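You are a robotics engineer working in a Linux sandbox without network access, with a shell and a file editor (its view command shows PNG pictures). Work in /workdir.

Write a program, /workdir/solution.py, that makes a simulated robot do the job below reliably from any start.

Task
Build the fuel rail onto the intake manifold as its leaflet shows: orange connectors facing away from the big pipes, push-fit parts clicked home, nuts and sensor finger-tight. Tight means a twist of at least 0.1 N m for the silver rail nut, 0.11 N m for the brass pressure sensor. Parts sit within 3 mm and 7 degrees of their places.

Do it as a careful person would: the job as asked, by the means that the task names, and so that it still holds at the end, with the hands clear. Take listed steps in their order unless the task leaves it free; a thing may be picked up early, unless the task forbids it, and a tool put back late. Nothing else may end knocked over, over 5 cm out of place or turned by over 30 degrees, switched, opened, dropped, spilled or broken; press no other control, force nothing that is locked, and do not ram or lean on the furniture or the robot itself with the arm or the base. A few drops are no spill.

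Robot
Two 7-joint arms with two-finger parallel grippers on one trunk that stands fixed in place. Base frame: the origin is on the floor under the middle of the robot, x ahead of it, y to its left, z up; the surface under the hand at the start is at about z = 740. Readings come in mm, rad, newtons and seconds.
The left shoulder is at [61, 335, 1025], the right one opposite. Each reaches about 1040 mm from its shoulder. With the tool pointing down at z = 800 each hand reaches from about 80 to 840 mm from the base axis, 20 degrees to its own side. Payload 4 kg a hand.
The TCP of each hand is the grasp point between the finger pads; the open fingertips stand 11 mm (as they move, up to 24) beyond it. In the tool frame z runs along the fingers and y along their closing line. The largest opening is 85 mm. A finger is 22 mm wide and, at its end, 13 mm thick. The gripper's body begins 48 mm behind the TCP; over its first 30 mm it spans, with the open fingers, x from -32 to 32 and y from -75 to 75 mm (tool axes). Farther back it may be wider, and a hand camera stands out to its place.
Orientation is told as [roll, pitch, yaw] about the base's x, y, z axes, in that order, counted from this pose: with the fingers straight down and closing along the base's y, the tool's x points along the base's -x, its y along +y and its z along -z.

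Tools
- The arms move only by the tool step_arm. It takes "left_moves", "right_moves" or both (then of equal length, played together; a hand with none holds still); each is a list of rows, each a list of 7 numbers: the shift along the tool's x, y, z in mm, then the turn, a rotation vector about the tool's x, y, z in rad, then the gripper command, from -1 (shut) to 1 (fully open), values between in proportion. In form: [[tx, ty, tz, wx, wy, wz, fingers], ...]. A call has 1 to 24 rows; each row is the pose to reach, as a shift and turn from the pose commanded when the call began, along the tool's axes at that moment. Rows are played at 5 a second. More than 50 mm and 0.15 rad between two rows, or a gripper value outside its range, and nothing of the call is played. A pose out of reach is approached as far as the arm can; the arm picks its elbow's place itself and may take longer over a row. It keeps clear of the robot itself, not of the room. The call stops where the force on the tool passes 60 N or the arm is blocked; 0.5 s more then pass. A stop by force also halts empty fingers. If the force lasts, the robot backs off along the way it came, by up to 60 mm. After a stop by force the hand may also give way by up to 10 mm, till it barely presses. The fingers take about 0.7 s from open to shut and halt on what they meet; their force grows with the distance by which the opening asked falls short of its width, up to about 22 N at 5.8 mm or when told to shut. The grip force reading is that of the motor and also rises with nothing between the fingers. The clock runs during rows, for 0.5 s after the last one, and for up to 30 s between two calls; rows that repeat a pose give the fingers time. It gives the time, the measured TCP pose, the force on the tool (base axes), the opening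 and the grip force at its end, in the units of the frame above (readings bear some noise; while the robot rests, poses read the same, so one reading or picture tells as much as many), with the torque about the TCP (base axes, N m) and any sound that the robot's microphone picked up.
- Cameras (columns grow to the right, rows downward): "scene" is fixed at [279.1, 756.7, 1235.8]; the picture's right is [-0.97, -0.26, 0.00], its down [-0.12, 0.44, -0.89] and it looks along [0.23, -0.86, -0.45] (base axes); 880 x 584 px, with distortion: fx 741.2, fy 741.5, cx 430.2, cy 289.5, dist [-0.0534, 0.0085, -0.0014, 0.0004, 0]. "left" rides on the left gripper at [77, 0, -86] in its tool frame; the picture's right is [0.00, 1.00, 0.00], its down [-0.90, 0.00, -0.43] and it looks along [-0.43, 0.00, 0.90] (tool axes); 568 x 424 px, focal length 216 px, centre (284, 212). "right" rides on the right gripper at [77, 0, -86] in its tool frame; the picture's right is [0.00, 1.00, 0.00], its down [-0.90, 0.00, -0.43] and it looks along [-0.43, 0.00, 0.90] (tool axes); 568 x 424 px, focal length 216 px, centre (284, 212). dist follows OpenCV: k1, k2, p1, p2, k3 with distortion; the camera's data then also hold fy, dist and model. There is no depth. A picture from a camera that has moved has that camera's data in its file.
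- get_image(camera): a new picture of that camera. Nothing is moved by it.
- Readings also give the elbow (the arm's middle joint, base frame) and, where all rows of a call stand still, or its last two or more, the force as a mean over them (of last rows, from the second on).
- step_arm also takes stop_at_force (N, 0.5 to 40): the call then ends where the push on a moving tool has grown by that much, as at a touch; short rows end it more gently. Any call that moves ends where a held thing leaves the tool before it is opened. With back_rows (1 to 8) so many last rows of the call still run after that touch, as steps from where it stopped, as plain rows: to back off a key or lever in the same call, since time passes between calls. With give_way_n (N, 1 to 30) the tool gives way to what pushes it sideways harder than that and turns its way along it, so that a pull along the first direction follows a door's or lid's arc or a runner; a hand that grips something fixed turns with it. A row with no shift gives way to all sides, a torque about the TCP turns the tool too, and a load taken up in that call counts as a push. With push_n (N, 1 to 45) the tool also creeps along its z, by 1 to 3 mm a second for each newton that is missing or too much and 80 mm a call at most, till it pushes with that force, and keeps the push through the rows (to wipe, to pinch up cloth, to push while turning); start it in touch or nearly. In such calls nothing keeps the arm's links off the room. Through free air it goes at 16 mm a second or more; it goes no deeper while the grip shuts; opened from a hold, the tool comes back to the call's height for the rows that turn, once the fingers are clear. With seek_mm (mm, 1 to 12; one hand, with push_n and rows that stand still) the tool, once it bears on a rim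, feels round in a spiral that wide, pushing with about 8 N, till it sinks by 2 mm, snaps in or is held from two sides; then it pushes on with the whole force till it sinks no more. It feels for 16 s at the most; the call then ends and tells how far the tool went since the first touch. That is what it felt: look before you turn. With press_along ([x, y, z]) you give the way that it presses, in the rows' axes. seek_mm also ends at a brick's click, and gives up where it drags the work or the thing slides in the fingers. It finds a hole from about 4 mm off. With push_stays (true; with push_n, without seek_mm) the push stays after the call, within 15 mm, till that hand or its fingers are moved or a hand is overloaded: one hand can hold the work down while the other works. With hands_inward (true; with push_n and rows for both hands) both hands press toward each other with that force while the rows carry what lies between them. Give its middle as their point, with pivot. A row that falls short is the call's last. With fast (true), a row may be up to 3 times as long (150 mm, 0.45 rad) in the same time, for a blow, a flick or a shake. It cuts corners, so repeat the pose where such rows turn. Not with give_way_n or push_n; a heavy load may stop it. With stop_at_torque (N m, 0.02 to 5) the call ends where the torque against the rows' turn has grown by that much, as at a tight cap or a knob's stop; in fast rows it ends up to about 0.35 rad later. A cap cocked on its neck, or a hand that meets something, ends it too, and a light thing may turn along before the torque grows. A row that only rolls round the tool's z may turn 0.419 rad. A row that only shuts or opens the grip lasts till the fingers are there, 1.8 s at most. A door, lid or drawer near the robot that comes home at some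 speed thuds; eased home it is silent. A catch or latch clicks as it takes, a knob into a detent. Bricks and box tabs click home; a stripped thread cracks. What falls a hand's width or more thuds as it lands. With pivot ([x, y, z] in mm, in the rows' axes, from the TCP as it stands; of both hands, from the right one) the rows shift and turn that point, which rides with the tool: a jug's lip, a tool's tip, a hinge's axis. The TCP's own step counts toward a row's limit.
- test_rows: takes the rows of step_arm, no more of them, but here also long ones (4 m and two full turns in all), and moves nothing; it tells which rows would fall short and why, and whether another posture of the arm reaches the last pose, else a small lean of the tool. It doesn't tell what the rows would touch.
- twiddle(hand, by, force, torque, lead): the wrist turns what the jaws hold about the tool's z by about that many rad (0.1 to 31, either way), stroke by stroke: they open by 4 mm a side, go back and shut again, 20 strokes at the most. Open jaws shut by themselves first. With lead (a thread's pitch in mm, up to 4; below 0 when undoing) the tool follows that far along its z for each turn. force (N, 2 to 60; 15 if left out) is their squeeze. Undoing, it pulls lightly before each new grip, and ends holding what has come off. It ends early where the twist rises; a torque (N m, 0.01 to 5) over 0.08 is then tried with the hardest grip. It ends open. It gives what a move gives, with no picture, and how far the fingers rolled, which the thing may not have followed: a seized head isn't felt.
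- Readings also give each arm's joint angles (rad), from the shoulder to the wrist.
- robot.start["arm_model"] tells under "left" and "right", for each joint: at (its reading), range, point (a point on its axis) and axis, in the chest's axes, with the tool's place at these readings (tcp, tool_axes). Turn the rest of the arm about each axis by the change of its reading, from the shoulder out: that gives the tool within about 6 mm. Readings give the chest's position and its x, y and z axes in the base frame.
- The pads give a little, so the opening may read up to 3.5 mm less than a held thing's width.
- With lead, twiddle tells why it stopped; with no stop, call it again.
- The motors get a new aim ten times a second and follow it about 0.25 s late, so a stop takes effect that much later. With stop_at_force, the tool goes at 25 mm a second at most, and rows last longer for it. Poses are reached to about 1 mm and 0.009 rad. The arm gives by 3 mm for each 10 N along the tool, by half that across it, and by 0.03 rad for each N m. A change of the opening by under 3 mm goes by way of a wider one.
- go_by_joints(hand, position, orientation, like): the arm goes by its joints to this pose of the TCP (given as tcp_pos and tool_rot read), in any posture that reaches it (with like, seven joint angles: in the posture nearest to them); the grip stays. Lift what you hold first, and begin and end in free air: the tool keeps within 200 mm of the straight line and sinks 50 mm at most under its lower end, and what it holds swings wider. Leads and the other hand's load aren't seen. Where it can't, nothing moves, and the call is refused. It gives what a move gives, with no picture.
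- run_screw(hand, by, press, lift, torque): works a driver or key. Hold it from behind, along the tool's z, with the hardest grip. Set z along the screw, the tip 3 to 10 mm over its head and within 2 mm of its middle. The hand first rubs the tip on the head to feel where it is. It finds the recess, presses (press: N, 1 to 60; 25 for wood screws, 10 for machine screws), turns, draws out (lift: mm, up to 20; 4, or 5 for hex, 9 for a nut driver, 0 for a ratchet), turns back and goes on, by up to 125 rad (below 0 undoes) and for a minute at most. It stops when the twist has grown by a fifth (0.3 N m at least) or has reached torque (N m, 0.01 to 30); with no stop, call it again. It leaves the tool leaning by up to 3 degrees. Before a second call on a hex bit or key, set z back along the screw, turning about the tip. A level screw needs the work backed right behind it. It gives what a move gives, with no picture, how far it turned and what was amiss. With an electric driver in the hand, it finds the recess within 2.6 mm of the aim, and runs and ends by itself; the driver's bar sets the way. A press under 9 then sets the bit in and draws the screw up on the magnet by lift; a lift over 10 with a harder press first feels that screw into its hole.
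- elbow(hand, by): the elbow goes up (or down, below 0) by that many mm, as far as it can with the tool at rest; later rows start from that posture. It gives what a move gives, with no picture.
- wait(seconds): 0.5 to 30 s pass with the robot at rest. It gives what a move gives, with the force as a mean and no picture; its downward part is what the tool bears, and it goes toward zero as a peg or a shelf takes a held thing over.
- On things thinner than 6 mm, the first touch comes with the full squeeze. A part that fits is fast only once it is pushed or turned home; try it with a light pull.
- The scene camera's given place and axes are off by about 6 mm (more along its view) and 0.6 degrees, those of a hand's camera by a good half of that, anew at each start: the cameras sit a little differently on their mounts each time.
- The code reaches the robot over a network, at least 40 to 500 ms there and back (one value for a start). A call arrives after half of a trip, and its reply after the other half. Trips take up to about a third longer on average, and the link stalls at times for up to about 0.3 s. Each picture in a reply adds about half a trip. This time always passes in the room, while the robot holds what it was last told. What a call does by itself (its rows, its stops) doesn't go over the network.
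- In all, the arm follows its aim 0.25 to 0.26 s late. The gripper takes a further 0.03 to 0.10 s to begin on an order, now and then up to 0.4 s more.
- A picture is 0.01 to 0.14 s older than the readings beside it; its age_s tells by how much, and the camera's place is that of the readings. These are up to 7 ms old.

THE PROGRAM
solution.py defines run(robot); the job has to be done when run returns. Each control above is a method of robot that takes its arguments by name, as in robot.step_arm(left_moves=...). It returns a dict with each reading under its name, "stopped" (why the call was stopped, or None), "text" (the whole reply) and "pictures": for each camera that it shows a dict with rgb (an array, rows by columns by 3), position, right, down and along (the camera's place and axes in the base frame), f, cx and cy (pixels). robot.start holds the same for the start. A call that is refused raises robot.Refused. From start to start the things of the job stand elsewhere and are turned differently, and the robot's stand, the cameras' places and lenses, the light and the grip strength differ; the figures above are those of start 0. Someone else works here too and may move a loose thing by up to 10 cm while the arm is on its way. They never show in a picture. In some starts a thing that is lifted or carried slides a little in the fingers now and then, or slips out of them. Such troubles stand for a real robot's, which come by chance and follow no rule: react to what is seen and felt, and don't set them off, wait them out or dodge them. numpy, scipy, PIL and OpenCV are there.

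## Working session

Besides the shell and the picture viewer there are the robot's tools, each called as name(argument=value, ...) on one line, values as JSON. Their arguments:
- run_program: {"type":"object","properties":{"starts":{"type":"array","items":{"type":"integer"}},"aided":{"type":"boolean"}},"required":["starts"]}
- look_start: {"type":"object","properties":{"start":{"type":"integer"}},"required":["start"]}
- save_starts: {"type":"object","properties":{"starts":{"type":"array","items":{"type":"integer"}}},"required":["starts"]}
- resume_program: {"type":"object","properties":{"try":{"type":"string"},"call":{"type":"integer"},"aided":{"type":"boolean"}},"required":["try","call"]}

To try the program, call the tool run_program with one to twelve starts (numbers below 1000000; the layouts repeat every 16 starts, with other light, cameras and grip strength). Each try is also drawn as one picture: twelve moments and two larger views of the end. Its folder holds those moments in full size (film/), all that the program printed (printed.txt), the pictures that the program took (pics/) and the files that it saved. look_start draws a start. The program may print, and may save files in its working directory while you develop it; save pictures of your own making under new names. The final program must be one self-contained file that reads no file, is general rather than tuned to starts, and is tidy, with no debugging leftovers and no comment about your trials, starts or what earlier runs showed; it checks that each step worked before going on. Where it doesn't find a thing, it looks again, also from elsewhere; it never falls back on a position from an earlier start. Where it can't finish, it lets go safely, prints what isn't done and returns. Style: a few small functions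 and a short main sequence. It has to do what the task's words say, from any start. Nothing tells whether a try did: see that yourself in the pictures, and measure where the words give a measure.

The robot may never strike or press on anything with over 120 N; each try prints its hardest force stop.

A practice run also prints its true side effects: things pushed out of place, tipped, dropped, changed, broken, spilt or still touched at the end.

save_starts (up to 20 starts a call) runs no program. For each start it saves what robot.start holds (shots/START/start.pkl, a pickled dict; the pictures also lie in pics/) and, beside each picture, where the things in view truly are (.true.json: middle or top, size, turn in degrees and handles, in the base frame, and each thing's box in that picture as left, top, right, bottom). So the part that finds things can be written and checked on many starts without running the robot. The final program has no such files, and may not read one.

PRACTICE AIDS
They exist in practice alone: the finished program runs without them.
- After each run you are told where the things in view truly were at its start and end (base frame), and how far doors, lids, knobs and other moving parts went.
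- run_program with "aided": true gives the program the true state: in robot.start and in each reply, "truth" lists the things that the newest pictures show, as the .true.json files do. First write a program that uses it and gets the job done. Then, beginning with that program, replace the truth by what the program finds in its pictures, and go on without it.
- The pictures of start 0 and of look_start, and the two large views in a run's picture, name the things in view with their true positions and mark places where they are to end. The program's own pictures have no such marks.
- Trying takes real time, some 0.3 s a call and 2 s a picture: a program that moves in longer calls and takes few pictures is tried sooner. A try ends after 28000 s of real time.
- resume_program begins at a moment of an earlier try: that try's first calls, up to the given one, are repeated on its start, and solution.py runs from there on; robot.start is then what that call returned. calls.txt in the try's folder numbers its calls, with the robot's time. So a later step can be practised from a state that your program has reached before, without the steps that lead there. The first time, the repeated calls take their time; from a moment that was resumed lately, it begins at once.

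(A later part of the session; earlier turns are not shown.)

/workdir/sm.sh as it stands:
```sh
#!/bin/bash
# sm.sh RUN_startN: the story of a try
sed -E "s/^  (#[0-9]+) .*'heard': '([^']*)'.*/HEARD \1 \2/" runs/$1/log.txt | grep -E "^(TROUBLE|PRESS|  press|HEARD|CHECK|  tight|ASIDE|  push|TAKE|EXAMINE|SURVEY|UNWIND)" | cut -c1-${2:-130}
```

run_program(starts=[72,65,52,61,66,51,53,76,62,63,70,71])

```text
start 72: the program ran to its end; ended at 1891 s after 767 calls; force stops 0; side effects: none; picture: runs/027_start72/film.png
truly, at the start (base frame, mm): intake manifold middle [491.0, 52.0, 803.0], turned 92.0 degrees; fuel rail middle [593.0, 103.0, 778.0], turned -90.0 degrees; injector grommet middle [525.0, 296.0, 747.0], turned 46.0 degrees; injector grommet middle [411.0, 114.0, 747.0], turned 134.0 degrees; injector grommet middle [275.0, 282.0, 747.0], turned -45.0 degrees; injector grommet middle [336.0, -10.0, 747.0], turned -70.0 degrees; rail spacer middle [325.0, 230.0, 760.0], turned -144.0 degrees; rail spacer middle [510.0, 335.0, 760.0], turned 105.0 degrees; brass pressure sensor middle [267.0, 53.0, 760.0], turned -138.0 degrees; red pulse damper middle [419.0, 225.0, 755.0], turned 54.0 degrees; fuel injector middle [269.0, 121.0, 748.0], turned -91.0 degrees; fuel injector middle [308.0, 331.0, 748.0], turned 105.0 degrees; fuel injector middle [379.0, 334.0, 748.0], turned 40.0 degrees; fuel injector middle [306.0, 136.0, 748.0], turned -116.0 degrees; silver rail nut middle [657.0, 5.0, 745.0], turned 160.0 degrees; yellow dust cap middle [342.0, -135.0, 749.0], turned -12.0 degrees
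truly, at the end (base frame, mm): intake manifold middle [490.0, 52.0, 803.0], turned 92.0 degrees; fuel rail middle [497.0, 52.0, 845.0], turned 92.0 degrees; injector grommet middle [514.0, 101.0, 768.0], turned 33.0 degrees; injector grommet middle [512.0, 196.0, 768.0], turned 134.0 degrees; injector grommet middle [520.0, -92.0, 768.0], turned 25.0 degrees; injector grommet middle [517.0, 4.0, 768.0], turned -96.0 degrees; rail spacer middle [484.0, -44.0, 825.0], turned -170.0 degrees; rail spacer middle [479.0, 147.0, 825.0], turned 94.0 degrees; brass pressure sensor middle [514.0, 87.0, 872.0], turned -97.0 degrees; red pulse damper middle [517.0, 13.0, 868.0], turned 31.0 degrees; fuel injector middle [528.0, -91.0, 792.0], turned 92.0 degrees; fuel injector middle [519.0, 197.0, 792.0], turned 92.0 degrees; fuel injector middle [522.0, 101.0, 792.0], turned 90.0 degrees; fuel injector middle [525.0, 5.0, 792.0], turned 92.0 degrees; silver rail nut middle [485.0, -44.0, 855.0], turned 101.0 degrees; yellow dust cap middle [511.0, 204.0, 865.0], turned 36.0 degrees

start 65: the program ran to its end; ended at 1733 s after 638 calls; force stops 0; side effects: none; picture: runs/027_start65/film.png
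truly, at the start (base frame, mm): intake manifold middle [482.0, 153.0, 803.0], turned -90.0 degrees; fuel rail middle [593.0, 153.0, 778.0], turned -90.0 degrees; injector grommet middle [320.0, 224.0, 747.0], turned 59.0 degrees; injector grommet middle [296.0, 168.0, 747.0], turned 128.0 degrees; injector grommet middle [319.0, -9.0, 751.0], turned -169.0 degrees; injector grommet middle [481.0, -61.0, 747.0], turned -80.0 degrees; rail spacer middle [366.0, -56.0, 760.0], turned -111.0 degrees; rail spacer middle [298.0, 354.0, 760.0], turned -10.0 degrees; brass pressure sensor middle [302.0, 395.0, 760.0], turned -173.0 degrees; red pulse damper middle [317.0, 18.0, 760.0], turned -1.0 degrees; fuel injector middle [367.0, 400.0, 748.0], turned -172.0 degrees; fuel injector middle [303.0, 285.0, 748.0], turned -103.0 degrees; fuel injector middle [405.0, 240.0, 782.0], turned -160.0 degrees; fuel injector middle [412.0, 126.0, 748.0], turned 14.0 degrees; silver rail nut middle [443.0, -59.0, 745.0], turned -140.0 degrees; yellow dust cap middle [305.0, 62.0, 747.0], turned -166.0 degrees
truly, at the end (base frame, mm): intake manifold middle [481.0, 153.0, 803.0], turned -90.0 degrees; fuel rail middle [473.0, 154.0, 845.0], turned -90.0 degrees; injector grommet middle [455.0, 201.0, 768.0], turned 10.0 degrees; injector grommet middle [455.0, 10.0, 768.0], turned 88.0 degrees; injector grommet middle [455.0, 105.0, 768.0], turned -99.0 degrees; injector grommet middle [455.0, 297.0, 768.0], turned -37.0 degrees; rail spacer middle [488.0, 249.0, 825.0], turned -68.0 degrees; rail spacer middle [490.0, 57.0, 825.0], turned -56.0 degrees; brass pressure sensor middle [455.0, 118.0, 872.0], turned 107.0 degrees; red pulse damper middle [455.0, 193.0, 868.0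], turned 165.0 degrees; fuel injector middle [448.0, 201.0, 792.0], turned -91.0 degrees; fuel injector middle [448.0, 105.0, 792.0], turned -92.0 degrees; fuel injector middle [448.0, 9.0, 792.0], turned -90.0 degrees; fuel injector middle [447.0, 297.0, 792.0], turned -89.0 degrees; silver rail nut middle [489.0, 249.0, 855.0], turned -115.0 degrees; yellow dust cap middle [455.0, 1.0, 865.0], turned 135.0 degrees

start 52: the program ran to its end; ended at 1839 s after 693 calls; force stops 0; side effects: none; picture: runs/027_start52/film.png
truly, at the start (base frame, mm): intake manifold middle [594.0, 85.0, 803.0], turned -91.0 degrees; fuel rail middle [696.0, 128.0, 766.0], turned 89.0 degrees; injector grommet middle [381.0, 223.0, 747.0], turned -32.0 degrees; injector grommet middle [470.0, 329.0, 747.0], turned 147.0 degrees; injector grommet middle [431.0, 3.0, 747.0], turned 109.0 degrees; injector grommet middle [398.0, 179.0, 747.0], turned -178.0 degrees; rail spacer middle [391.0, 48.0, 760.0], turned -134.0 degrees; rail spacer middle [498.0, -84.0, 760.0], turned -124.0 degrees; brass pressure sensor middle [379.0, 4.0, 760.0], turned 58.0 degrees; red pulse damper middle [404.0, -99.0, 756.0], turned 110.0 degrees; fuel injector middle [432.0, 122.0, 748.0], turned -113.0 degrees; fuel injector middle [668.0, 357.0, 748.0], turned 2.0 degrees; fuel injector middle [570.0, 342.0, 748.0], turned -88.0 degrees; fuel injector middle [438.0, 234.0, 751.0], turned -32.0 degrees; silver rail nut middle [451.0, -88.0, 745.0], turned 25.0 degrees; yellow dust cap middle [442.0, 197.0, 747.0], turned 163.0 degrees
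truly, at the end (base frame, mm): intake manifold middle [594.0, 85.0, 803.0], turned -91.0 degrees; fuel rail middle [586.0, 85.0, 845.0], turned -91.0 degrees; injector grommet middle [572.0, 229.0, 768.0], turned -21.0 degrees; injector grommet middle [566.0, 37.0, 768.0], turned 175.0 degrees; injector grommet middle [565.0, -59.0, 768.0], turned 102.0 degrees; injector grommet middle [569.0, 134.0, 768.0], turned -148.0 degrees; rail spacer middle [604.0, 181.0, 825.0], turned -103.0 degrees; rail spacer middle [599.0, -11.0, 825.0], turned -134.0 degrees; brass pressure sensor middle [567.0, 50.0, 872.0], turned 81.0 degrees; red pulse damper middle [569.0, 125.0, 868.0], turned 173.0 degrees; fuel injector middle [561.0, 134.0, 792.0], turned -92.0 degrees; fuel injector middle [564.0, 230.0, 792.0], turned -93.0 degrees; fuel injector middle [559.0, 38.0, 792.0], turned -94.0 degrees; fuel injector middle [556.0, -58.0, 792.0], turned -92.0 degrees; silver rail nut middle [604.0, 180.0, 855.0], turned 50.0 degrees; yellow dust cap middle [564.0, -67.0, 865.0], turned -166.0 degrees

start 61: the program ran to its end; ended at 1973 s after 888 calls; force stops 0; side effects: fr injector3 on the floor; picture: runs/027_start61/film.png
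truly, at the start (base frame, mm): intake manifold middle [529.0, 112.0, 803.0], turned -91.0 degrees; fuel rail middle [643.0, 103.0, 778.0], turned -90.0 degrees; injector grommet middle [414.0, 348.0, 747.0], turned 49.0 degrees; injector grommet middle [393.0, 296.0, 747.0], turned -7.0 degrees; injector grommet middle [402.0, -71.0, 747.0], turned -160.0 degrees; injector grommet middle [339.0, -118.0, 747.0], turned 158.0 degrees; rail spacer middle [323.0, 364.0, 760.0], turned 88.0 degrees; rail spacer middle [353.0, -70.0, 760.0], turned -40.0 degrees; brass pressure sensor middle [635.0, -115.0, 751.0], turned 143.0 degrees; red pulse damper middle [322.0, 206.0, 757.0], turned 17.0 degrees; fuel injector middle [494.0, 346.0, 748.0], turned 77.0 degrees; fuel injector middle [336.0, 28.0, 748.0], turned -110.0 degrees; fuel injector middle [387.0, 140.0, 748.0], turned 148.0 degrees; fuel injector middle [305.0, 135.0, 748.0], turned 94.0 degrees; silver rail nut middle [426.0, -114.0, 745.0], turned 27.0 degrees; yellow dust cap middle [596.0, -61.0, 747.0], turned 19.0 degrees
truly, at the end (base frame, mm): intake manifold middle [528.0, 112.0, 803.0], turned -91.0 degrees; fuel rail middle [643.0, 103.0, 778.0], turned -90.0 degrees; injector grommet middle [504.0, 256.0, 768.0], turned 35.0 degrees; injector grommet middle [503.0, 160.0, 768.0], turned 84.0 degrees; injector grommet middle [500.0, -32.0, 768.0], turned -156.0 degrees; injector grommet middle [502.0, 65.0, 768.0], turned -174.0 degrees; rail spacer middle [538.0, 208.0, 825.0], turned -11.0 degrees; rail spacer middle [535.0, 15.0, 825.0], turned -10.0 degrees; brass pressure sensor middle [635.0, -115.0, 751.0], turned 143.0 degrees; red pulse damper middle [322.0, 206.0, 757.0], turned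 17.0 degrees; fuel injector middle [494.0, 64.0, 792.0], turned -91.0 degrees; fuel injector middle [495.0, 160.0, 792.0], turned -90.0 degrees; fuel injector middle [493.0, -32.0, 792.0], turned -90.0 degrees; silver rail nut middle [426.0, -114.0, 745.0], turned 27.0 degrees; yellow dust cap middle [596.0, -61.0, 747.0], turned 19.0 degrees; silver rail nut middle [357.0, 259.0, 745.0], turned 21.0 degrees
Stopped: no injector is in sight. Not fitted: injector, rail, nut, nut, damper, sensor, cap, cap

start 66: the program ran to its end; ended at 2006 s after 710 calls; force stops 0; side effects: none; picture: runs/027_start66/film.png
truly, at the start (base frame, mm): intake manifold middle [487.0, -1.0, 803.0], turned -90.0 degrees; fuel rail middle [618.0, 31.0, 766.0], turned 99.0 degrees; injector grommet middle [275.0, 194.0, 747.0], turned -7.0 degrees; injector grommet middle [286.0, 77.0, 747.0], turned -175.0 degrees; injector grommet middle [295.0, 118.0, 747.0], turned 153.0 degrees; injector grommet middle [263.0, 264.0, 747.0], turned -78.0 degrees; rail spacer middle [335.0, 136.0, 760.0], turned 66.0 degrees; rail spacer middle [282.0, -198.0, 760.0], turned -95.0 degrees; brass pressure sensor middle [374.0, -165.0, 760.0], turned 127.0 degrees; red pulse damper middle [272.0, 135.0, 757.0], turned 47.0 degrees; fuel injector middle [346.0, 239.0, 748.0], turned 37.0 degrees; fuel injector middle [426.0, 254.0, 754.0], turned -16.0 degrees; fuel injector middle [445.0, 221.0, 748.0], turned 177.0 degrees; fuel injector middle [315.0, -36.0, 748.0], turned 22.0 degrees; silver rail nut middle [324.0, -168.0, 745.0], turned 17.0 degrees; yellow dust cap middle [441.0, -248.0, 749.0], turned -28.0 degrees
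truly, at the end (base frame, mm): intake manifold middle [487.0, -2.0, 803.0], turned -90.0 degrees; fuel rail middle [479.0, -2.0, 845.0], turned -90.0 degrees; injector grommet middle [461.0, -50.0, 768.0], turned -87.0 degrees; injector grommet middle [461.0, 142.0, 768.0], turned 103.0 degrees; injector grommet middle [461.0, -146.0, 768.0], turned 37.0 degrees; injector grommet middle [461.0, 46.0, 768.0], turned -148.0 degrees; rail spacer middle [494.0, -99.0, 825.0], turned 36.0 degrees; rail spacer middle [496.0, 94.0, 825.0], turned -49.0 degrees; brass pressure sensor middle [461.0, -37.0, 872.0], turned 83.0 degrees; red pulse damper middle [461.0, 38.0, 868.0], turned 29.0 degrees; fuel injector middle [453.0, -146.0, 792.0], turned -89.0 degrees; fuel injector middle [453.0, -50.0, 792.0], turned -90.0 degrees; fuel injector middle [453.0, 142.0, 792.0], turned -88.0 degrees; fuel injector middle [453.0, 46.0, 792.0], turned -93.0 degrees; silver rail nut middle [494.0, -98.0, 855.0], turned 13.0 degrees; yellow dust cap middle [461.0, 150.0, 865.0], turned 3.0 degrees

start 51: the program ran to its end; ended at 1916 s after 659 calls; force stops 0; side effects: none; picture: runs/027_start51/film.png
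truly, at the start (base frame, mm): intake manifold middle [582.0, 102.0, 803.0], turned -90.0 degrees; fuel rail middle [706.0, 135.0, 766.0], turned 92.0 degrees; injector grommet middle [364.0, 353.0, 747.0], turned -40.0 degrees; injector grommet middle [459.0, 365.0, 747.0], turned 95.0 degrees; injector grommet middle [390.0, 134.0, 747.0], turned -170.0 degrees; injector grommet middle [557.0, 333.0, 748.0], turned 153.0 degrees; rail spacer middle [576.0, -113.0, 760.0], turned -164.0 degrees; rail spacer middle [533.0, -143.0, 760.0], turned 29.0 degrees; brass pressure sensor middle [415.0, -138.0, 760.0], turned -135.0 degrees; red pulse damper middle [455.0, -68.0, 757.0], turned 54.0 degrees; fuel injector middle [442.0, 293.0, 748.0], turned -4.0 degrees; fuel injector middle [408.0, 46.0, 748.0], turned 166.0 degrees; fuel injector middle [362.0, 203.0, 748.0], turned -89.0 degrees; fuel injector middle [536.0, 309.0, 748.0], turned 104.0 degrees; silver rail nut middle [653.0, 96.0, 745.0], turned -36.0 degrees; yellow dust cap middle [401.0, -25.0, 749.0], turned -22.0 degrees
truly, at the end (base frame, mm): intake manifold middle [582.0, 103.0, 803.0], turned -90.0 degrees; fuel rail middle [575.0, 102.0, 845.0], turned -90.0 degrees; injector grommet middle [557.0, 247.0, 768.0], turned -47.0 degrees; injector grommet middle [557.0, 55.0, 768.0], turned 78.0 degrees; injector grommet middle [557.0, -42.0, 768.0], turned 160.0 degrees; injector grommet middle [556.0, 151.0, 768.0], turned -29.0 degrees; rail spacer middle [591.0, 7.0, 825.0], turned 155.0 degrees; rail spacer middle [591.0, 198.0, 825.0], turned 40.0 degrees; brass pressure sensor middle [557.0, 67.0, 872.0], turned -85.0 degrees; red pulse damper middle [557.0, 142.0, 868.0], turned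 73.0 degrees; fuel injector middle [549.0, 247.0, 792.0], turned -91.0 degrees; fuel injector middle [549.0, 151.0, 792.0], turned -91.0 degrees; fuel injector middle [549.0, -41.0, 792.0], turned -91.0 degrees; fuel injector middle [549.0, 54.0, 792.0], turned -90.0 degrees; silver rail nut middle [590.0, 7.0, 855.0], turned -86.0 degrees; yellow dust cap middle [557.0, -50.0, 865.0], turned -14.0 degrees

start 53: the program ran to its end; ended at 1788 s after 675 calls; force stops 0; side effects: none; picture: runs/027_start53/film.png
truly, at the start (base frame, mm): intake manifold middle [532.0, 52.0, 803.0], turned -90.0 degrees; fuel rail middle [643.0, 53.0, 778.0], turned -90.0 degrees; injector grommet middle [315.0, 176.0, 747.0], turned -155.0 degrees; injector grommet middle [478.0, 302.0, 747.0], turned -100.0 degrees; injector grommet middle [331.0, 35.0, 747.0], turned 65.0 degrees; injector grommet middle [347.0, -167.0, 747.0], turned -51.0 degrees; rail spacer middle [334.0, -123.0, 760.0], turned -100.0 degrees; rail spacer middle [381.0, 131.0, 760.0], turned -60.0 degrees; brass pressure sensor middle [409.0, -80.0, 760.0], turned -116.0 degrees; red pulse damper middle [375.0, 192.0, 757.0], turned 110.0 degrees; fuel injector middle [362.0, 303.0, 748.0], turned 58.0 degrees; fuel injector middle [345.0, 287.0, 748.0], turned -145.0 degrees; fuel injector middle [607.0, 299.0, 748.0], turned -124.0 degrees; fuel injector middle [367.0, -19.0, 748.0], turned -80.0 degrees; silver rail nut middle [406.0, -158.0, 745.0], turned 55.0 degrees; yellow dust cap middle [512.0, -158.0, 749.0], turned 1.0 degrees
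truly, at the end (base frame, mm): intake manifold middle [532.0, 53.0, 803.0], turned -90.0 degrees; fuel rail middle [524.0, 52.0, 845.0], turned -90.0 degrees; injector grommet middle [507.0, -91.0, 768.0], turned 172.0 degrees; injector grommet middle [507.0, 100.0, 768.0], turned -85.0 degrees; injector grommet middle [507.0, 4.0, 768.0], turned 5.0 degrees; injector grommet middle [506.0, 197.0, 768.0], turned 3.0 degrees; rail spacer middle [540.0, 149.0, 825.0], turned -90.0 degrees; rail spacer middle [540.0, -44.0, 825.0], turned -156.0 degrees; brass pressure sensor middle [506.0, 17.0, 872.0], turned -152.0 degrees; red pulse damper middle [506.0, 92.0, 868.0], turned 95.0 degrees; fuel injector middle [499.0, -92.0, 792.0], turned -84.0 degrees; fuel injector middle [499.0, 4.0, 792.0], turned -87.0 degrees; fuel injector middle [499.0, 101.0, 792.0], turned -90.0 degrees; fuel injector middle [498.0, 197.0, 792.0], turned -90.0 degrees; silver rail nut middle [540.0, 149.0, 855.0], turned 51.0 degrees; yellow dust cap middle [506.0, 204.0, 865.0], turned 37.0 degrees

start 76: the program ran to its end; ended at 2054 s after 676 calls; force stops 0; side effects: none; picture: runs/027_start76/film.png
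truly, at the start (base frame, mm): intake manifold middle [434.0, 86.0, 803.0], turned -90.0 degrees; fuel rail middle [543.0, 103.0, 778.0], turned -90.0 degrees; injector grommet middle [360.0, 154.0, 747.0], turned -92.0 degrees; injector grommet middle [276.0, 185.0, 747.0], turned -129.0 degrees; injector grommet middle [268.0, 140.0, 747.0], turned -123.0 degrees; injector grommet middle [239.0, 307.0, 747.0], turned -169.0 degrees; rail spacer middle [283.0, 229.0, 760.0], turned 84.0 degrees; rail spacer middle [303.0, -40.0, 760.0], turned 25.0 degrees; brass pressure sensor middle [344.0, -53.0, 760.0], turned 11.0 degrees; red pulse damper middle [224.0, -83.0, 757.0], turned 70.0 degrees; fuel injector middle [343.0, 336.0, 748.0], turned 38.0 degrees; fuel injector middle [429.0, 305.0, 749.0], turned -120.0 degrees; fuel injector middle [253.0, 349.0, 748.0], turned -63.0 degrees; fuel injector middle [209.0, 86.0, 748.0], turned -150.0 degrees; silver rail nut middle [257.0, -21.0, 745.0], turned -118.0 degrees; yellow dust cap middle [214.0, -181.0, 749.0], turned -48.0 degrees
truly, at the end (base frame, mm): intake manifold middle [434.0, 86.0, 803.0], turned -90.0 degrees; fuel rail middle [426.0, 86.0, 845.0], turned -90.0 degrees; injector grommet middle [409.0, 38.0, 768.0], turned 60.0 degrees; injector grommet middle [408.0, -58.0, 768.0], turned -168.0 degrees; injector grommet middle [408.0, 229.0, 768.0], turned 168.0 degrees; injector grommet middle [409.0, 133.0, 768.0], turned 115.0 degrees; rail spacer middle [442.0, -11.0, 825.0], turned 47.0 degrees; rail spacer middle [443.0, 182.0, 825.0], turned 66.0 degrees; brass pressure sensor middle [408.0, 51.0, 872.0], turned 107.0 degrees; red pulse damper middle [408.0, 126.0, 868.0], turned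 100.0 degrees; fuel injector middle [401.0, 38.0, 792.0], turned -90.0 degrees; fuel injector middle [400.0, 230.0, 792.0], turned -91.0 degrees; fuel injector middle [401.0, 133.0, 792.0], turned -88.0 degrees; fuel injector middle [401.0, -58.0, 792.0], turned -92.0 degrees; silver rail nut middle [442.0, 182.0, 855.0], turned -110.0 degrees; yellow dust cap middle [408.0, -66.0, 865.0], turned 21.0 degrees

start 62: the program ran to its end; ended at 2023 s after 667 calls; force stops 0; side effects: none; picture: runs/027_start62/film.png
truly, at the start (base frame, mm): intake manifold middle [477.0, -41.0, 803.0], turned -92.0 degrees; fuel rail middle [593.0, -47.0, 778.0], turned -90.0 degrees; injector grommet middle [397.0, 197.0, 747.0], turned -146.0 degrees; injector grommet middle [308.0, -204.0, 747.0], turned -134.0 degrees; injector grommet middle [379.0, -256.0, 747.0], turned -99.0 degrees; injector grommet middle [315.0, -63.0, 747.0], turned 116.0 degrees; rail spacer middle [318.0, -257.0, 760.0], turned 17.0 degrees; rail spacer middle [287.0, 13.0, 760.0], turned -20.0 degrees; brass pressure sensor middle [344.0, -4.0, 760.0], turned -154.0 degrees; red pulse damper middle [288.0, 77.0, 757.0], turned -104.0 degrees; fuel injector middle [279.0, 152.0, 748.0], turned 43.0 degrees; fuel injector middle [321.0, 190.0, 748.0], turned 175.0 degrees; fuel injector middle [333.0, 126.0, 748.0], turned 18.0 degrees; fuel injector middle [292.0, -131.0, 748.0], turned -60.0 degrees; silver rail nut middle [397.0, -175.0, 745.0], turned -112.0 degrees; yellow dust cap middle [656.0, 77.0, 749.0], turned 143.0 degrees
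truly, at the end (base frame, mm): intake manifold middle [477.0, -41.0, 803.0], turned -92.0 degrees; fuel rail middle [469.0, -41.0, 845.0], turned -92.0 degrees; injector grommet middle [449.0, -88.0, 768.0], turned -162.0 degrees; injector grommet middle [452.0, 9.0, 768.0], turned -53.0 degrees; injector grommet middle [446.0, -184.0, 768.0], turned -128.0 degrees; injector grommet middle [456.0, 104.0, 768.0], turned 144.0 degrees; rail spacer middle [480.0, -137.0, 825.0], turned 42.0 degrees; rail spacer middle [488.0, 56.0, 825.0], turned -10.0 degrees; brass pressure sensor middle [450.0, -75.0, 872.0], turned 42.0 degrees; red pulse damper middle [452.0, 0.0, 868.0], turned -146.0 degrees; fuel injector middle [445.0, 8.0, 792.0], turned -93.0 degrees; fuel injector middle [448.0, 104.0, 792.0], turned -92.0 degrees; fuel injector middle [438.0, -184.0, 792.0], turned -91.0 degrees; fuel injector middle [441.0, -88.0, 792.0], turned -91.0 degrees; silver rail nut middle [481.0, -137.0, 855.0], turned 122.0 degrees; yellow dust cap middle [456.0, 112.0, 865.0], turned -60.0 degrees

start 63: the program ran to its end; ended at 1463 s after 608 calls; force stops 0; side effects: none; picture: runs/027_start63/film.png
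truly, at the start (base frame, mm): intake manifold middle [546.0, -28.0, 803.0], turned -87.0 degrees; fuel rail middle [688.0, -54.0, 766.0], turned 91.0 degrees; injector grommet middle [316.0, 30.0, 747.0], turned 106.0 degrees; injector grommet middle [360.0, -7.0, 748.0], turned -8.0 degrees; injector grommet middle [381.0, 152.0, 747.0], turned -162.0 degrees; injector grommet middle [338.0, 194.0, 747.0], turned 178.0 degrees; rail spacer middle [596.0, 250.0, 760.0], turned -30.0 degrees; rail spacer middle [422.0, -180.0, 760.0], turned -81.0 degrees; brass pressure sensor middle [376.0, -127.0, 760.0], turned 121.0 degrees; red pulse damper middle [357.0, -234.0, 757.0], turned 176.0 degrees; fuel injector middle [423.0, 236.0, 748.0], turned -61.0 degrees; fuel injector middle [352.0, 252.0, 748.0], turned 65.0 degrees; fuel injector middle [326.0, 78.0, 748.0], turned 129.0 degrees; fuel injector middle [386.0, 4.0, 752.0], turned -21.0 degrees; silver rail nut middle [352.0, -59.0, 745.0], turned -169.0 degrees; yellow dust cap middle [460.0, -172.0, 749.0], turned -118.0 degrees
truly, at the end (base frame, mm): intake manifold middle [546.0, -28.0, 803.0], turned -87.0 degrees; fuel rail middle [670.0, -64.0, 766.0], turned 98.0 degrees; injector grommet middle [518.0, 18.0, 768.0], turned 162.0 degrees; injector grommet middle [514.0, 114.0, 768.0], turned 24.0 degrees; injector grommet middle [523.0, -77.0, 768.0], turned 136.0 degrees; injector grommet middle [527.0, -173.0, 768.0], turned 148.0 degrees; rail spacer middle [550.0, 68.0, 825.0], turned -49.0 degrees; rail spacer middle [558.0, -123.0, 825.0], turned -79.0 degrees; brass pressure sensor middle [376.0, -127.0, 760.0], turned 121.0 degrees; red pulse damper middle [357.0, -234.0, 757.0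], turned 176.0 degrees; fuel injector middle [506.0, 114.0, 792.0], turned -86.0 degrees; fuel injector middle [515.0, -78.0, 792.0], turned -87.0 degrees; fuel injector middle [510.0, 18.0, 792.0], turned -86.0 degrees; fuel injector middle [519.0, -174.0, 792.0], turned -86.0 degrees; silver rail nut middle [352.0, -59.0, 745.0], turned -169.0 degrees; yellow dust cap middle [460.0, -172.0, 749.0], turned -118.0 degrees
Stopped: there is no way to move the rail. Not fitted: rail, nut, nut, damper, sensor, cap, cap

start 70: the program ran to its end; ended at 1814 s after 674 calls; force stops 0; side effects: none; picture: runs/027_start70/film.png
truly, at the start (base frame, mm): intake manifold middle [529.0, 57.0, 803.0], turned 83.0 degrees; fuel rail middle [643.0, 53.0, 778.0], turned -90.0 degrees; injector grommet middle [600.0, 279.0, 747.0], turned 150.0 degrees; injector grommet middle [322.0, 59.0, 747.0], turned -39.0 degrees; injector grommet middle [388.0, 62.0, 747.0], turned 77.0 degrees; injector grommet middle [492.0, -195.0, 747.0], turned -127.0 degrees; rail spacer middle [352.0, -134.0, 760.0], turned 139.0 degrees; rail spacer middle [335.0, -64.0, 760.0], turned -71.0 degrees; brass pressure sensor middle [400.0, -130.0, 760.0], turned 151.0 degrees; red pulse damper middle [325.0, 99.0, 756.0], turned -46.0 degrees; fuel injector middle [351.0, 275.0, 748.0], turned 68.0 degrees; fuel injector middle [366.0, 324.0, 748.0], turned 97.0 degrees; fuel injector middle [315.0, 137.0, 748.0], turned -101.0 degrees; fuel injector middle [382.0, 136.0, 748.0], turned 53.0 degrees; silver rail nut middle [366.0, 0.0, 745.0], turned 98.0 degrees; yellow dust cap middle [708.0, -23.0, 749.0], turned 15.0 degrees
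truly, at the end (base frame, mm): intake manifold middle [528.0, 57.0, 803.0], turned 83.0 degrees; fuel rail middle [537.0, 56.0, 845.0], turned 83.0 degrees; injector grommet middle [571.0, 196.0, 768.0], turned 140.0 degrees; injector grommet middle [560.0, 101.0, 768.0], turned -4.0 degrees; injector grommet middle [548.0, 7.0, 768.0], turned 69.0 degrees; injector grommet middle [537.0, -89.0, 768.0], turned -137.0 degrees; rail spacer middle [509.0, -37.0, 825.0], turned 156.0 degrees; rail spacer middle [531.0, 153.0, 825.0], turned -51.0 degrees; brass pressure sensor middle [559.0, 88.0, 872.0], turned -166.0 degrees; red pulse damper middle [550.0, 14.0, 868.0], turned -52.0 degrees; fuel injector middle [556.0, 5.0, 792.0], turned 83.0 degrees; fuel injector middle [567.0, 101.0, 792.0], turned 84.0 degrees; fuel injector middle [544.0, -90.0, 792.0], turned 83.0 degrees; fuel injector middle [579.0, 196.0, 792.0], turned 81.0 degrees; silver rail nut middle [509.0, -37.0, 855.0], turned 104.0 degrees; yellow dust cap middle [573.0, 204.0, 865.0], turned -7.0 degrees

start 71: the program ran to its end; ended at 1572 s after 652 calls; force stops 0; side effects: none; picture: runs/027_start71/film.png
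truly, at the start (base frame, mm): intake manifold middle [595.0, -34.0, 803.0], turned -92.0 degrees; fuel rail middle [693.0, -47.0, 778.0], turned -90.0 degrees; injector grommet middle [377.0, -110.0, 747.0], turned -55.0 degrees; injector grommet middle [381.0, -231.0, 747.0], turned 45.0 degrees; injector grommet middle [604.0, 177.0, 747.0], turned 169.0 degrees; injector grommet middle [513.0, -193.0, 747.0], turned -21.0 degrees; rail spacer middle [461.0, 17.0, 760.0], turned 141.0 degrees; rail spacer middle [376.0, -23.0, 760.0], turned 170.0 degrees; brass pressure sensor middle [378.0, 113.0, 760.0], turned -6.0 degrees; red pulse damper middle [436.0, -35.0, 757.0], turned -143.0 degrees; fuel injector middle [390.0, 14.0, 748.0], turned 74.0 degrees; fuel injector middle [444.0, -185.0, 748.0], turned -17.0 degrees; fuel injector middle [403.0, 239.0, 748.0], turned 44.0 degrees; fuel injector middle [414.0, 88.0, 751.0], turned 165.0 degrees; silver rail nut middle [379.0, 80.0, 745.0], turned 75.0 degrees; yellow dust cap middle [439.0, -265.0, 749.0], turned -119.0 degrees
truly, at the end (base frame, mm): intake manifold middle [595.0, -34.0, 803.0], turned -92.0 degrees; fuel rail middle [587.0, -34.0, 845.0], turned -92.0 degrees; injector grommet middle [568.0, -81.0, 768.0], turned -124.0 degrees; injector grommet middle [564.0, -178.0, 768.0], turned 43.0 degrees; injector grommet middle [574.0, 111.0, 768.0], turned -169.0 degrees; injector grommet middle [571.0, 15.0, 768.0], turned -4.0 degrees; rail spacer middle [606.0, 62.0, 825.0], turned 109.0 degrees; rail spacer middle [599.0, -129.0, 825.0], turned 138.0 degrees; brass pressure sensor middle [568.0, -69.0, 872.0], turned -53.0 degrees; red pulse damper middle [570.0, 6.0, 868.0],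 turned -145.0 degrees; fuel injector middle [563.0, 15.0, 792.0], turned -91.0 degrees; fuel injector middle [557.0, -177.0, 792.0], turned -90.0 degrees; fuel injector middle [560.0, -81.0, 792.0], turned -91.0 degrees; fuel injector middle [566.0, 111.0, 792.0], turned -92.0 degrees; silver rail nut middle [600.0, -130.0, 855.0], turned -7.0 degrees; yellow dust cap middle [574.0, 118.0, 865.0], turned 58.0 degrees
```

```bash
cd /workdir; cp -r src src_v7; for s in 72 65 52 66 51 53 76 62 70 71; do echo "== $s"; ./sm.sh 027_start$s | grep -E "TROUBLE|PRESS|pop|UNWIND|thud|ASIDE"; done; echo; echo ==== 61; ./sm.sh 027_start61 | tail -60
```

```text
== 72
UNWIND left [0.344, 0.635, 0.949, 1.258, -0.504, 1.489, -2.597]
UNWIND right [1.203, 0.986, -0.3, 1.054, 0.276, 1.141, 0.119]
HEARD #276 pop
PRESS injector [518.3 4.9 753.3] tilt 0.2 yaw 91.8 7 0.195
PRESS injector [515.3 100.9 753.3] tilt 0.2 yaw 91.8 7 0.144
TROUBLE the damper found no way in
UNWIND left [-0.377, 0.871, -1.497, 2.534, 1.169, 0.977, -0.524]
== 65
UNWIND left [0.319, 0.185, 0.894, 1.56, -0.145, 1.464, -2.56]
ASIDE injector
TROUBLE no grommet lies where one was seen
UNWIND left [-0.089, 0.305, -0.108, 2.529, 0.11, 0.307, 1.452]
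PRESS cap [454.6 305.1 854.5] tilt 0.0 yaw 60.1 0 0.067
== 52
TROUBLE the fingers did not shut on the grommet
HEARD #465 pop
PRESS injector [563.5 -58.5 754.2] tilt 0.3 yaw -91.5 3 0.294
TROUBLE no nut is in sight
== 66
TROUBLE no injector lies where one was seen
HEARD #468 pop
PRESS injector [459.5 -50.1 753.0] tilt 0.3 yaw -90.0 15 0.071
PRESS injector [459.4 141.9 753.4] tilt 0.3 yaw -90.0 1 0.132
PRESS injector [459.5 45.9 753.2] tilt 0.3 yaw -90.0 1 0.031
PRESS injector [459.6 -146.1 752.8] tilt 0.3 yaw -90.0 15 0.16
PRESS injector [459.5 -50.1 753.0] tilt 0.3 yaw -90.0 15 0.071
PRESS injector [459.4 141.9 753.4] tilt 0.3 yaw -90.0 1 0.132
PRESS injector [459.5 45.9 753.2] tilt 0.3 yaw -90.0 1 0.031
PRESS injector [459.6 -146.1 752.8] tilt 0.3 yaw -90.0 15 0.16
== 51
TROUBLE the left hand did not get through: stopped in row 18 (left hand): the held thing left the tool; the commanded pose is now 
TROUBLE the left hand did not get through: stopped in row 1 (left hand): the held thing left the tool; the commanded pose is now t
HEARD #490 pop
PRESS injector [555.7 54.6 754.4] tilt 0.2 yaw -90.1 3 0.274
PRESS injector [556.2 246.6 754.9] tilt 0.2 yaw -90.1 3 0.398
PRESS injector [555.9 150.6 754.6] tilt 0.2 yaw -90.1 3 0.318
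PRESS injector [555.5 -41.4 754.2] tilt 0.2 yaw -90.1 3 0.287
== 53
HEARD #93 thud
TROUBLE the right hand did not get through: stopped in row 11 (right hand): the held thing left the tool; the commanded pose is no
PRESS injector [505.7 -91.2 753.5] tilt 0.3 yaw -90.0 15 0.174
HEARD #460 pop, pop, pop
PRESS injector [506.0 196.5 753.9] tilt 0.3 yaw -90.0 3 0.528
PRESS injector [506.0 100.5 753.7] tilt 0.3 yaw -90.0 3 0.354
PRESS injector [506.0 4.5 753.5] tilt 0.3 yaw -90.0 3 0.284
TROUBLE the fingers did not shut on the cap
== 76
UNWIND right [1.154, 0.981, -0.468, 1.093, 0.422, 1.157, 0.531]
TROUBLE no sensor lies where one was seen
PRESS cap [408.0 237.3 854.2] tilt 0.1 yaw 0.2 0 0.059
== 62
UNWIND right [0.648, 0.527, 1.091, 1.58, -0.478, 1.328, -2.635]
ASIDE nut
== 70
TROUBLE no damper lies where one was seen
UNWIND right [1.641, 0.813, 1.025, 1.859, -0.021, 0.335, -1.047]
PRESS cap [536.1 -97.0 853.4] tilt 0.4 yaw 173.1 18 0.16
== 71
HEARD #502 pop
PRESS injector [573.0 109.9 753.4] tilt 0.0 yaw -91.6 51 0.361

==== 61
TAKE grommet left 18 lean 58.957 30.0 T 0.0 [350.3 -70.2 740.5] tilt 0.0 yaw -135.0
EXAMINE grommet [350.3 -70.2 740.5] tilt 0.0 yaw -135.0 -> [351.7 -70.0 739.7] tilt 0.0 yaw -135.0 0.722
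TAKE grommet left 18 lean 0.034 0.113 T 0.0 [503.4 160.2 761.1] tilt 0.1 yaw -60.8
CHECK grommet 1 [-0.2 0.1 -1.2] tilt 0.8 yaw 0.0 0.552 0
EXAMINE injector [267.2 138.8 747.5] tilt 88.6 yaw 67.3 -> [266.7 140.4 747.4] tilt 89.8 yaw 89.9 0.474
TAKE injector right 17 lean 0.196 2.777 T 0.0 [337.2 -120.0 749.0] tilt 90.0 yaw 90.0
HEARD #373 thud
TROUBLE the right hand did not get through: stopped in row 10 (right hand): the held thing left the tool; the commanded pose is no
SURVEY [503.1 112.1 739.9] tilt 0.0 yaw -90.7 
EXAMINE injector [459.0 361.7 746.9] tilt 88.6 yaw 40.9 -> [458.8 362.0 747.0] tilt 89.6 yaw 40.5 0.487
TAKE injector left 17 lean 0.449 0.604 T 0.0 [337.2 -120.0 749.0] tilt 90.0 yaw 90.0
EXAMINE injector [337.2 -120.0 749.0] tilt 90.0 yaw 90.0 -> [338.7 -121.0 748.5] tilt 89.4 yaw 148.3 0.624
TAKE injector right 17 lean 29.405 60.0 T 0.0 [435.4 277.6 757.5] tilt 0.0 yaw 60.0
EXAMINE injector [435.4 277.6 745.5] tilt 0.0 yaw 60.0 -> [436.1 276.4 744.6] tilt 1.5 yaw 71.7 0.447
TAKE injector left 17 lean 1.499 0.032 T 0.0 [502.5 64.2 753.9] tilt 0.0 yaw -90.7
HEARD #472 snap
  push -0.496
CHECK injector 1 [-0.9 0.1 -0.6] tilt 1.1 yaw 0.5 0.303 -1
UNWIND left [-0.08, 1.203, -1.461, 1.477, 1.171, 1.51, 1.791]
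EXAMINE injector [361.0 111.7 748.0] tilt 89.4 yaw 128.9 -> [361.0 111.9 747.1] tilt 89.2 yaw 103.2 0.523
TAKE injector left 17 lean 0.79 0.789 T 0.2 [337.2 -120.0 749.0] tilt 90.0 yaw 90.0
EXAMINE injector [337.2 -120.0 749.0] tilt 90.0 yaw 90.0 -> [337.8 -120.6 748.3] tilt 89.3 yaw 149.9 0.64
TAKE injector right 17 lean 29.292 60.0 T 0.0 [435.4 277.6 757.5] tilt 0.0 yaw 60.0
EXAMINE injector [435.4 277.6 745.5] tilt 0.0 yaw 60.0 -> [436.4 276.6 744.7] tilt 1.7 yaw 76.4 0.434
TAKE injector left 17 lean 1.693 0.019 T 0.0 [500.7 -31.2 753.9] tilt 0.0 yaw -90.7
HEARD #576 snap
  push 6.022
CHECK injector 1 [-0.2 0.3 -0.7] tilt 0.4 yaw -5.9 0.33 -1
CHECK injector 3 [0.4 -0.7 0.3] tilt 0.9 yaw -6.9 0.407 -1
TROUBLE the injector is not home
UNWIND left [-0.12, 0.433, -0.023, 1.819, 0.01, 0.888, 0.098]
SURVEY [502.9 112.3 739.9] tilt 0.0 yaw -90.8 
EXAMINE injector [500.2 -32.0 753.7] tilt 0.9 yaw -97.7 -> [500.2 -31.4 755.1] tilt 0.6 yaw -97.8 0.563
TAKE injector right 17 lean 14.521 15.027 T 0.0 [500.8 -31.7 754.0] tilt 0.0 yaw -90.8
HEARD #632 pop
HEARD #636 snap
CHECK injector 1 [-0.0 -0.3 0.9] tilt 0.5 yaw -0.4 0.559 -1
EXAMINE injector [370.0 8.2 748.5] tilt 89.6 yaw -115.8 -> [369.8 8.0 748.7] tilt 89.8 yaw -117.0 0.723
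TAKE injector right 17 lean 0.204 1.679 T 0.0 [363.4 59.6 749.0] tilt 90.0 yaw -90.0
UNWIND left [0.606, 0.569, -0.387, 1.997, 0.349, 0.637, 0.349]
EXAMINE injector [363.4 59.6 749.0] tilt 90.0 yaw -90.0 -> [363.4 58.6 748.0] tilt 89.7 yaw -12.5 0.529
TAKE injector left 17 lean 29.747 60.0 T 0.0 [435.4 177.6 757.5] tilt 0.0 yaw 60.0
UNWIND left [1.614, 1.166, 0.824, 1.784, 0.204, 0.932, -2.178]
EXAMINE injector [435.4 177.6 745.5] tilt 0.0 yaw 60.0 -> [436.2 177.0 745.5] tilt 1.2 yaw 73.1 0.541
TAKE injector right 17 lean 1.186 0.079 T 0.0 [503.2 160.2 753.9] tilt 0.1 yaw -90.9
HEARD #745 snap
  push 0.39
CHECK injector 1 [-0.3 -0.4 0.2] tilt 0.4 yaw 1.5 0.597 -1
TROUBLE no injector is in sight
SURVEY [502.7 112.2 740.1] tilt 0.1 yaw -90.9 
TROUBLE no injector is in sight
UNWIND left [0.051, 0.543, -0.424, 1.682, 0.257, 0.974, -0.567]
SURVEY [502.7 112.1 740.2] tilt 0.1 yaw -90.8 
TROUBLE no injector is in sight
SURVEY [502.7 112.2 740.1] tilt 0.1 yaw -90.9 
TROUBLE no injector is in sight
SURVEY [502.6 112.1 740.2] tilt 0.2 yaw -90.8 
TROUBLE no injector is in sight
SURVEY [502.7 112.1 740.0] tilt 0.1 yaw -90.8 
TROUBLE no injector is in sight
```

```bash
cd /workdir && ./sm.sh 027_start63 200 | tail -50; cat lg.sh; cat dev/v.py
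```

```text
  push -0.221
CHECK injector 1 [-0.2 -0.3 -0.0] tilt 0.4 yaw 1.0 0.451 -1
EXAMINE injector [459.8 247.6 748.1] tilt 89.7 yaw 175.8 -> [460.1 247.6 747.9] tilt 89.5 yaw -71.4 0.612
TAKE injector left 17 lean 0.541 2.803 T 0.2 [337.4 -39.9 747.9] tilt 90.0 yaw 90.0
EXAMINE injector [337.4 -39.9 747.9] tilt 90.0 yaw 90.0 -> [338.7 -39.2 748.0] tilt 89.7 yaw 140.0 0.586
TAKE injector right 17 lean 29.677 60.0 T 0.0 [435.3 177.8 756.4] tilt 0.0 yaw 90.1
EXAMINE injector [435.3 177.8 744.4] tilt 0.0 yaw 90.1 -> [435.2 178.2 745.1] tilt 1.0 yaw 104.3 0.446
TAKE injector left 17 lean 0.979 0.126 T 0.0 [513.8 114.9 753.2] tilt 0.1 yaw -87.4
HEARD #292 snap
  push 1.004
CHECK injector 1 [0.1 0.2 -0.2] tilt 0.2 yaw 0.2 0.27 -1
EXAMINE injector [321.3 274.7 747.5] tilt 89.3 yaw 31.6 -> [321.4 274.9 747.9] tilt 89.6 yaw 49.0 0.505
TAKE injector left 17 lean 29.606 60.0 T 0.0 [435.6 -85.2 756.4] tilt 0.0 yaw -89.9
EXAMINE injector [435.6 -85.2 744.4] tilt 0.0 yaw -89.9 -> [434.8 -87.0 744.9] tilt 0.9 yaw -74.9 0.456
TAKE injector right 17 lean 0.922 0.098 T 0.0 [522.4 -77.4 753.8] tilt 0.1 yaw -87.4
HEARD #341 snap
  push -0.651
HEARD #342 pop
CHECK injector 1 [-0.2 -0.9 0.0] tilt 0.9 yaw 0.5 0.509 0
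EXAMINE injector [292.5 59.7 748.1] tilt 89.4 yaw 109.4 -> [292.5 60.2 748.1] tilt 89.5 yaw 41.6 0.51
TAKE injector left 17 lean 29.451 60.0 T 0.0 [435.6 -85.2 756.4] tilt 0.0 yaw -89.9
EXAMINE injector [435.6 -85.2 744.4] tilt 0.0 yaw -89.9 -> [435.0 -86.8 745.0] tilt 1.0 yaw -78.5 0.44
TAKE injector left 17 lean 1.043 0.178 T 0.0 [518.0 19.0 753.6] tilt 0.2 yaw -87.3
HEARD #386 snap
  push -0.489
CHECK injector 1 [0.1 -0.7 0.1] tilt 0.5 yaw 1.1 0.495 0
PRESS injector [527.3 -173.5 754.2] tilt 0.2 yaw -87.2 15 0.161
  press 6 0.149 1
PRESS injector [513.3 114.1 753.8] tilt 0.2 yaw -87.2 1 0.141
  press 6 0.55 1
PRESS injector [522.6 -77.7 754.0] tilt 0.2 yaw -87.2 15 0.189
HEARD #405 snap
  press 6 0.383 0
EXAMINE rail [706.5 -54.0 761.3] tilt 0.4 yaw 91.5 -> [706.7 -53.4 761.4] tilt 0.3 yaw 91.5 0.646
TAKE rail right 20 lean 20.904 20.904 T 0.0 [681.7 -53.4 761.4] tilt 0.3 yaw 91.5
TROUBLE the right hand did not get through: stopped in row 11 (right hand): the held thing left the tool; the commanded pose is now the measured one
SURVEY [520.5 -29.4 740.0] tilt 0.0 yaw -87.3 
TROUBLE there is no way to move the rail
SURVEY [520.6 -29.5 740.0] tilt 0.0 yaw -87.3 
TROUBLE there is no way to move the rail
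SURVEY [520.5 -29.4 740.0] tilt 0.0 yaw -87.3 
TROUBLE there is no way to move the rail
SURVEY [520.6 -29.4 740.2] tilt 0.0 yaw -87.3 
TROUBLE there is no way to move the rail
SURVEY [520.6 -29.4 740.1] tilt 0.1 yaw -87.3 
TROUBLE there is no way to move the rail
SURVEY [520.5 -29.5 740.1] tilt 0.0 yaw -87.4 
TROUBLE there is no way to move the rail
SURVEY [520.5 -29.4 740.2] tilt 0.0 yaw -87.3 
TROUBLE there is no way to move the rail
#!/bin/bash
# lg.sh RUN_startN [from] [width]: compact log
tail -n +${2:-1} runs/$1/log.txt | sed -E "s/; the commanded pose[^\"']*//g; s/stopped in row ([0-9]+) \((left|right) hand\): the force on the tool changed by as much as was asked/STOP\1/; s/, 'stopped in row.*//; s/'stopped': //; s/ Mz -?0\.0[012]? / /; s/F \[-?[01]\.[0-9], -?[01]\.[0-9], -?[01]\.[0-9]\]//; s/, /,/g; s/  +/ /g" | cut -c1-${3:-260}
exec(open('/workdir/dev/lib.py').read())
# v.py run scale cols n[@half] ... : crops round the fingertips (or @x,y,z,half)
d=glob.glob('/workdir/runs/'+sys.argv[1]+'*')[0]; sc=float(sys.argv[2]); ims=[]
for a in sys.argv[4:]:
    n,_,c=a.partition('@'); v=load(d+'/v%04d.pkl'%int(n)); c=list(map(float,c.split(','))) if c else None
    ims.append(draw(v,[],sc,None if not c else (apply(v.tool,(0,0,35)) if len(c)==1 else c[:3],c[-1])))
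sheet(ims,int(sys.argv[3]))
```

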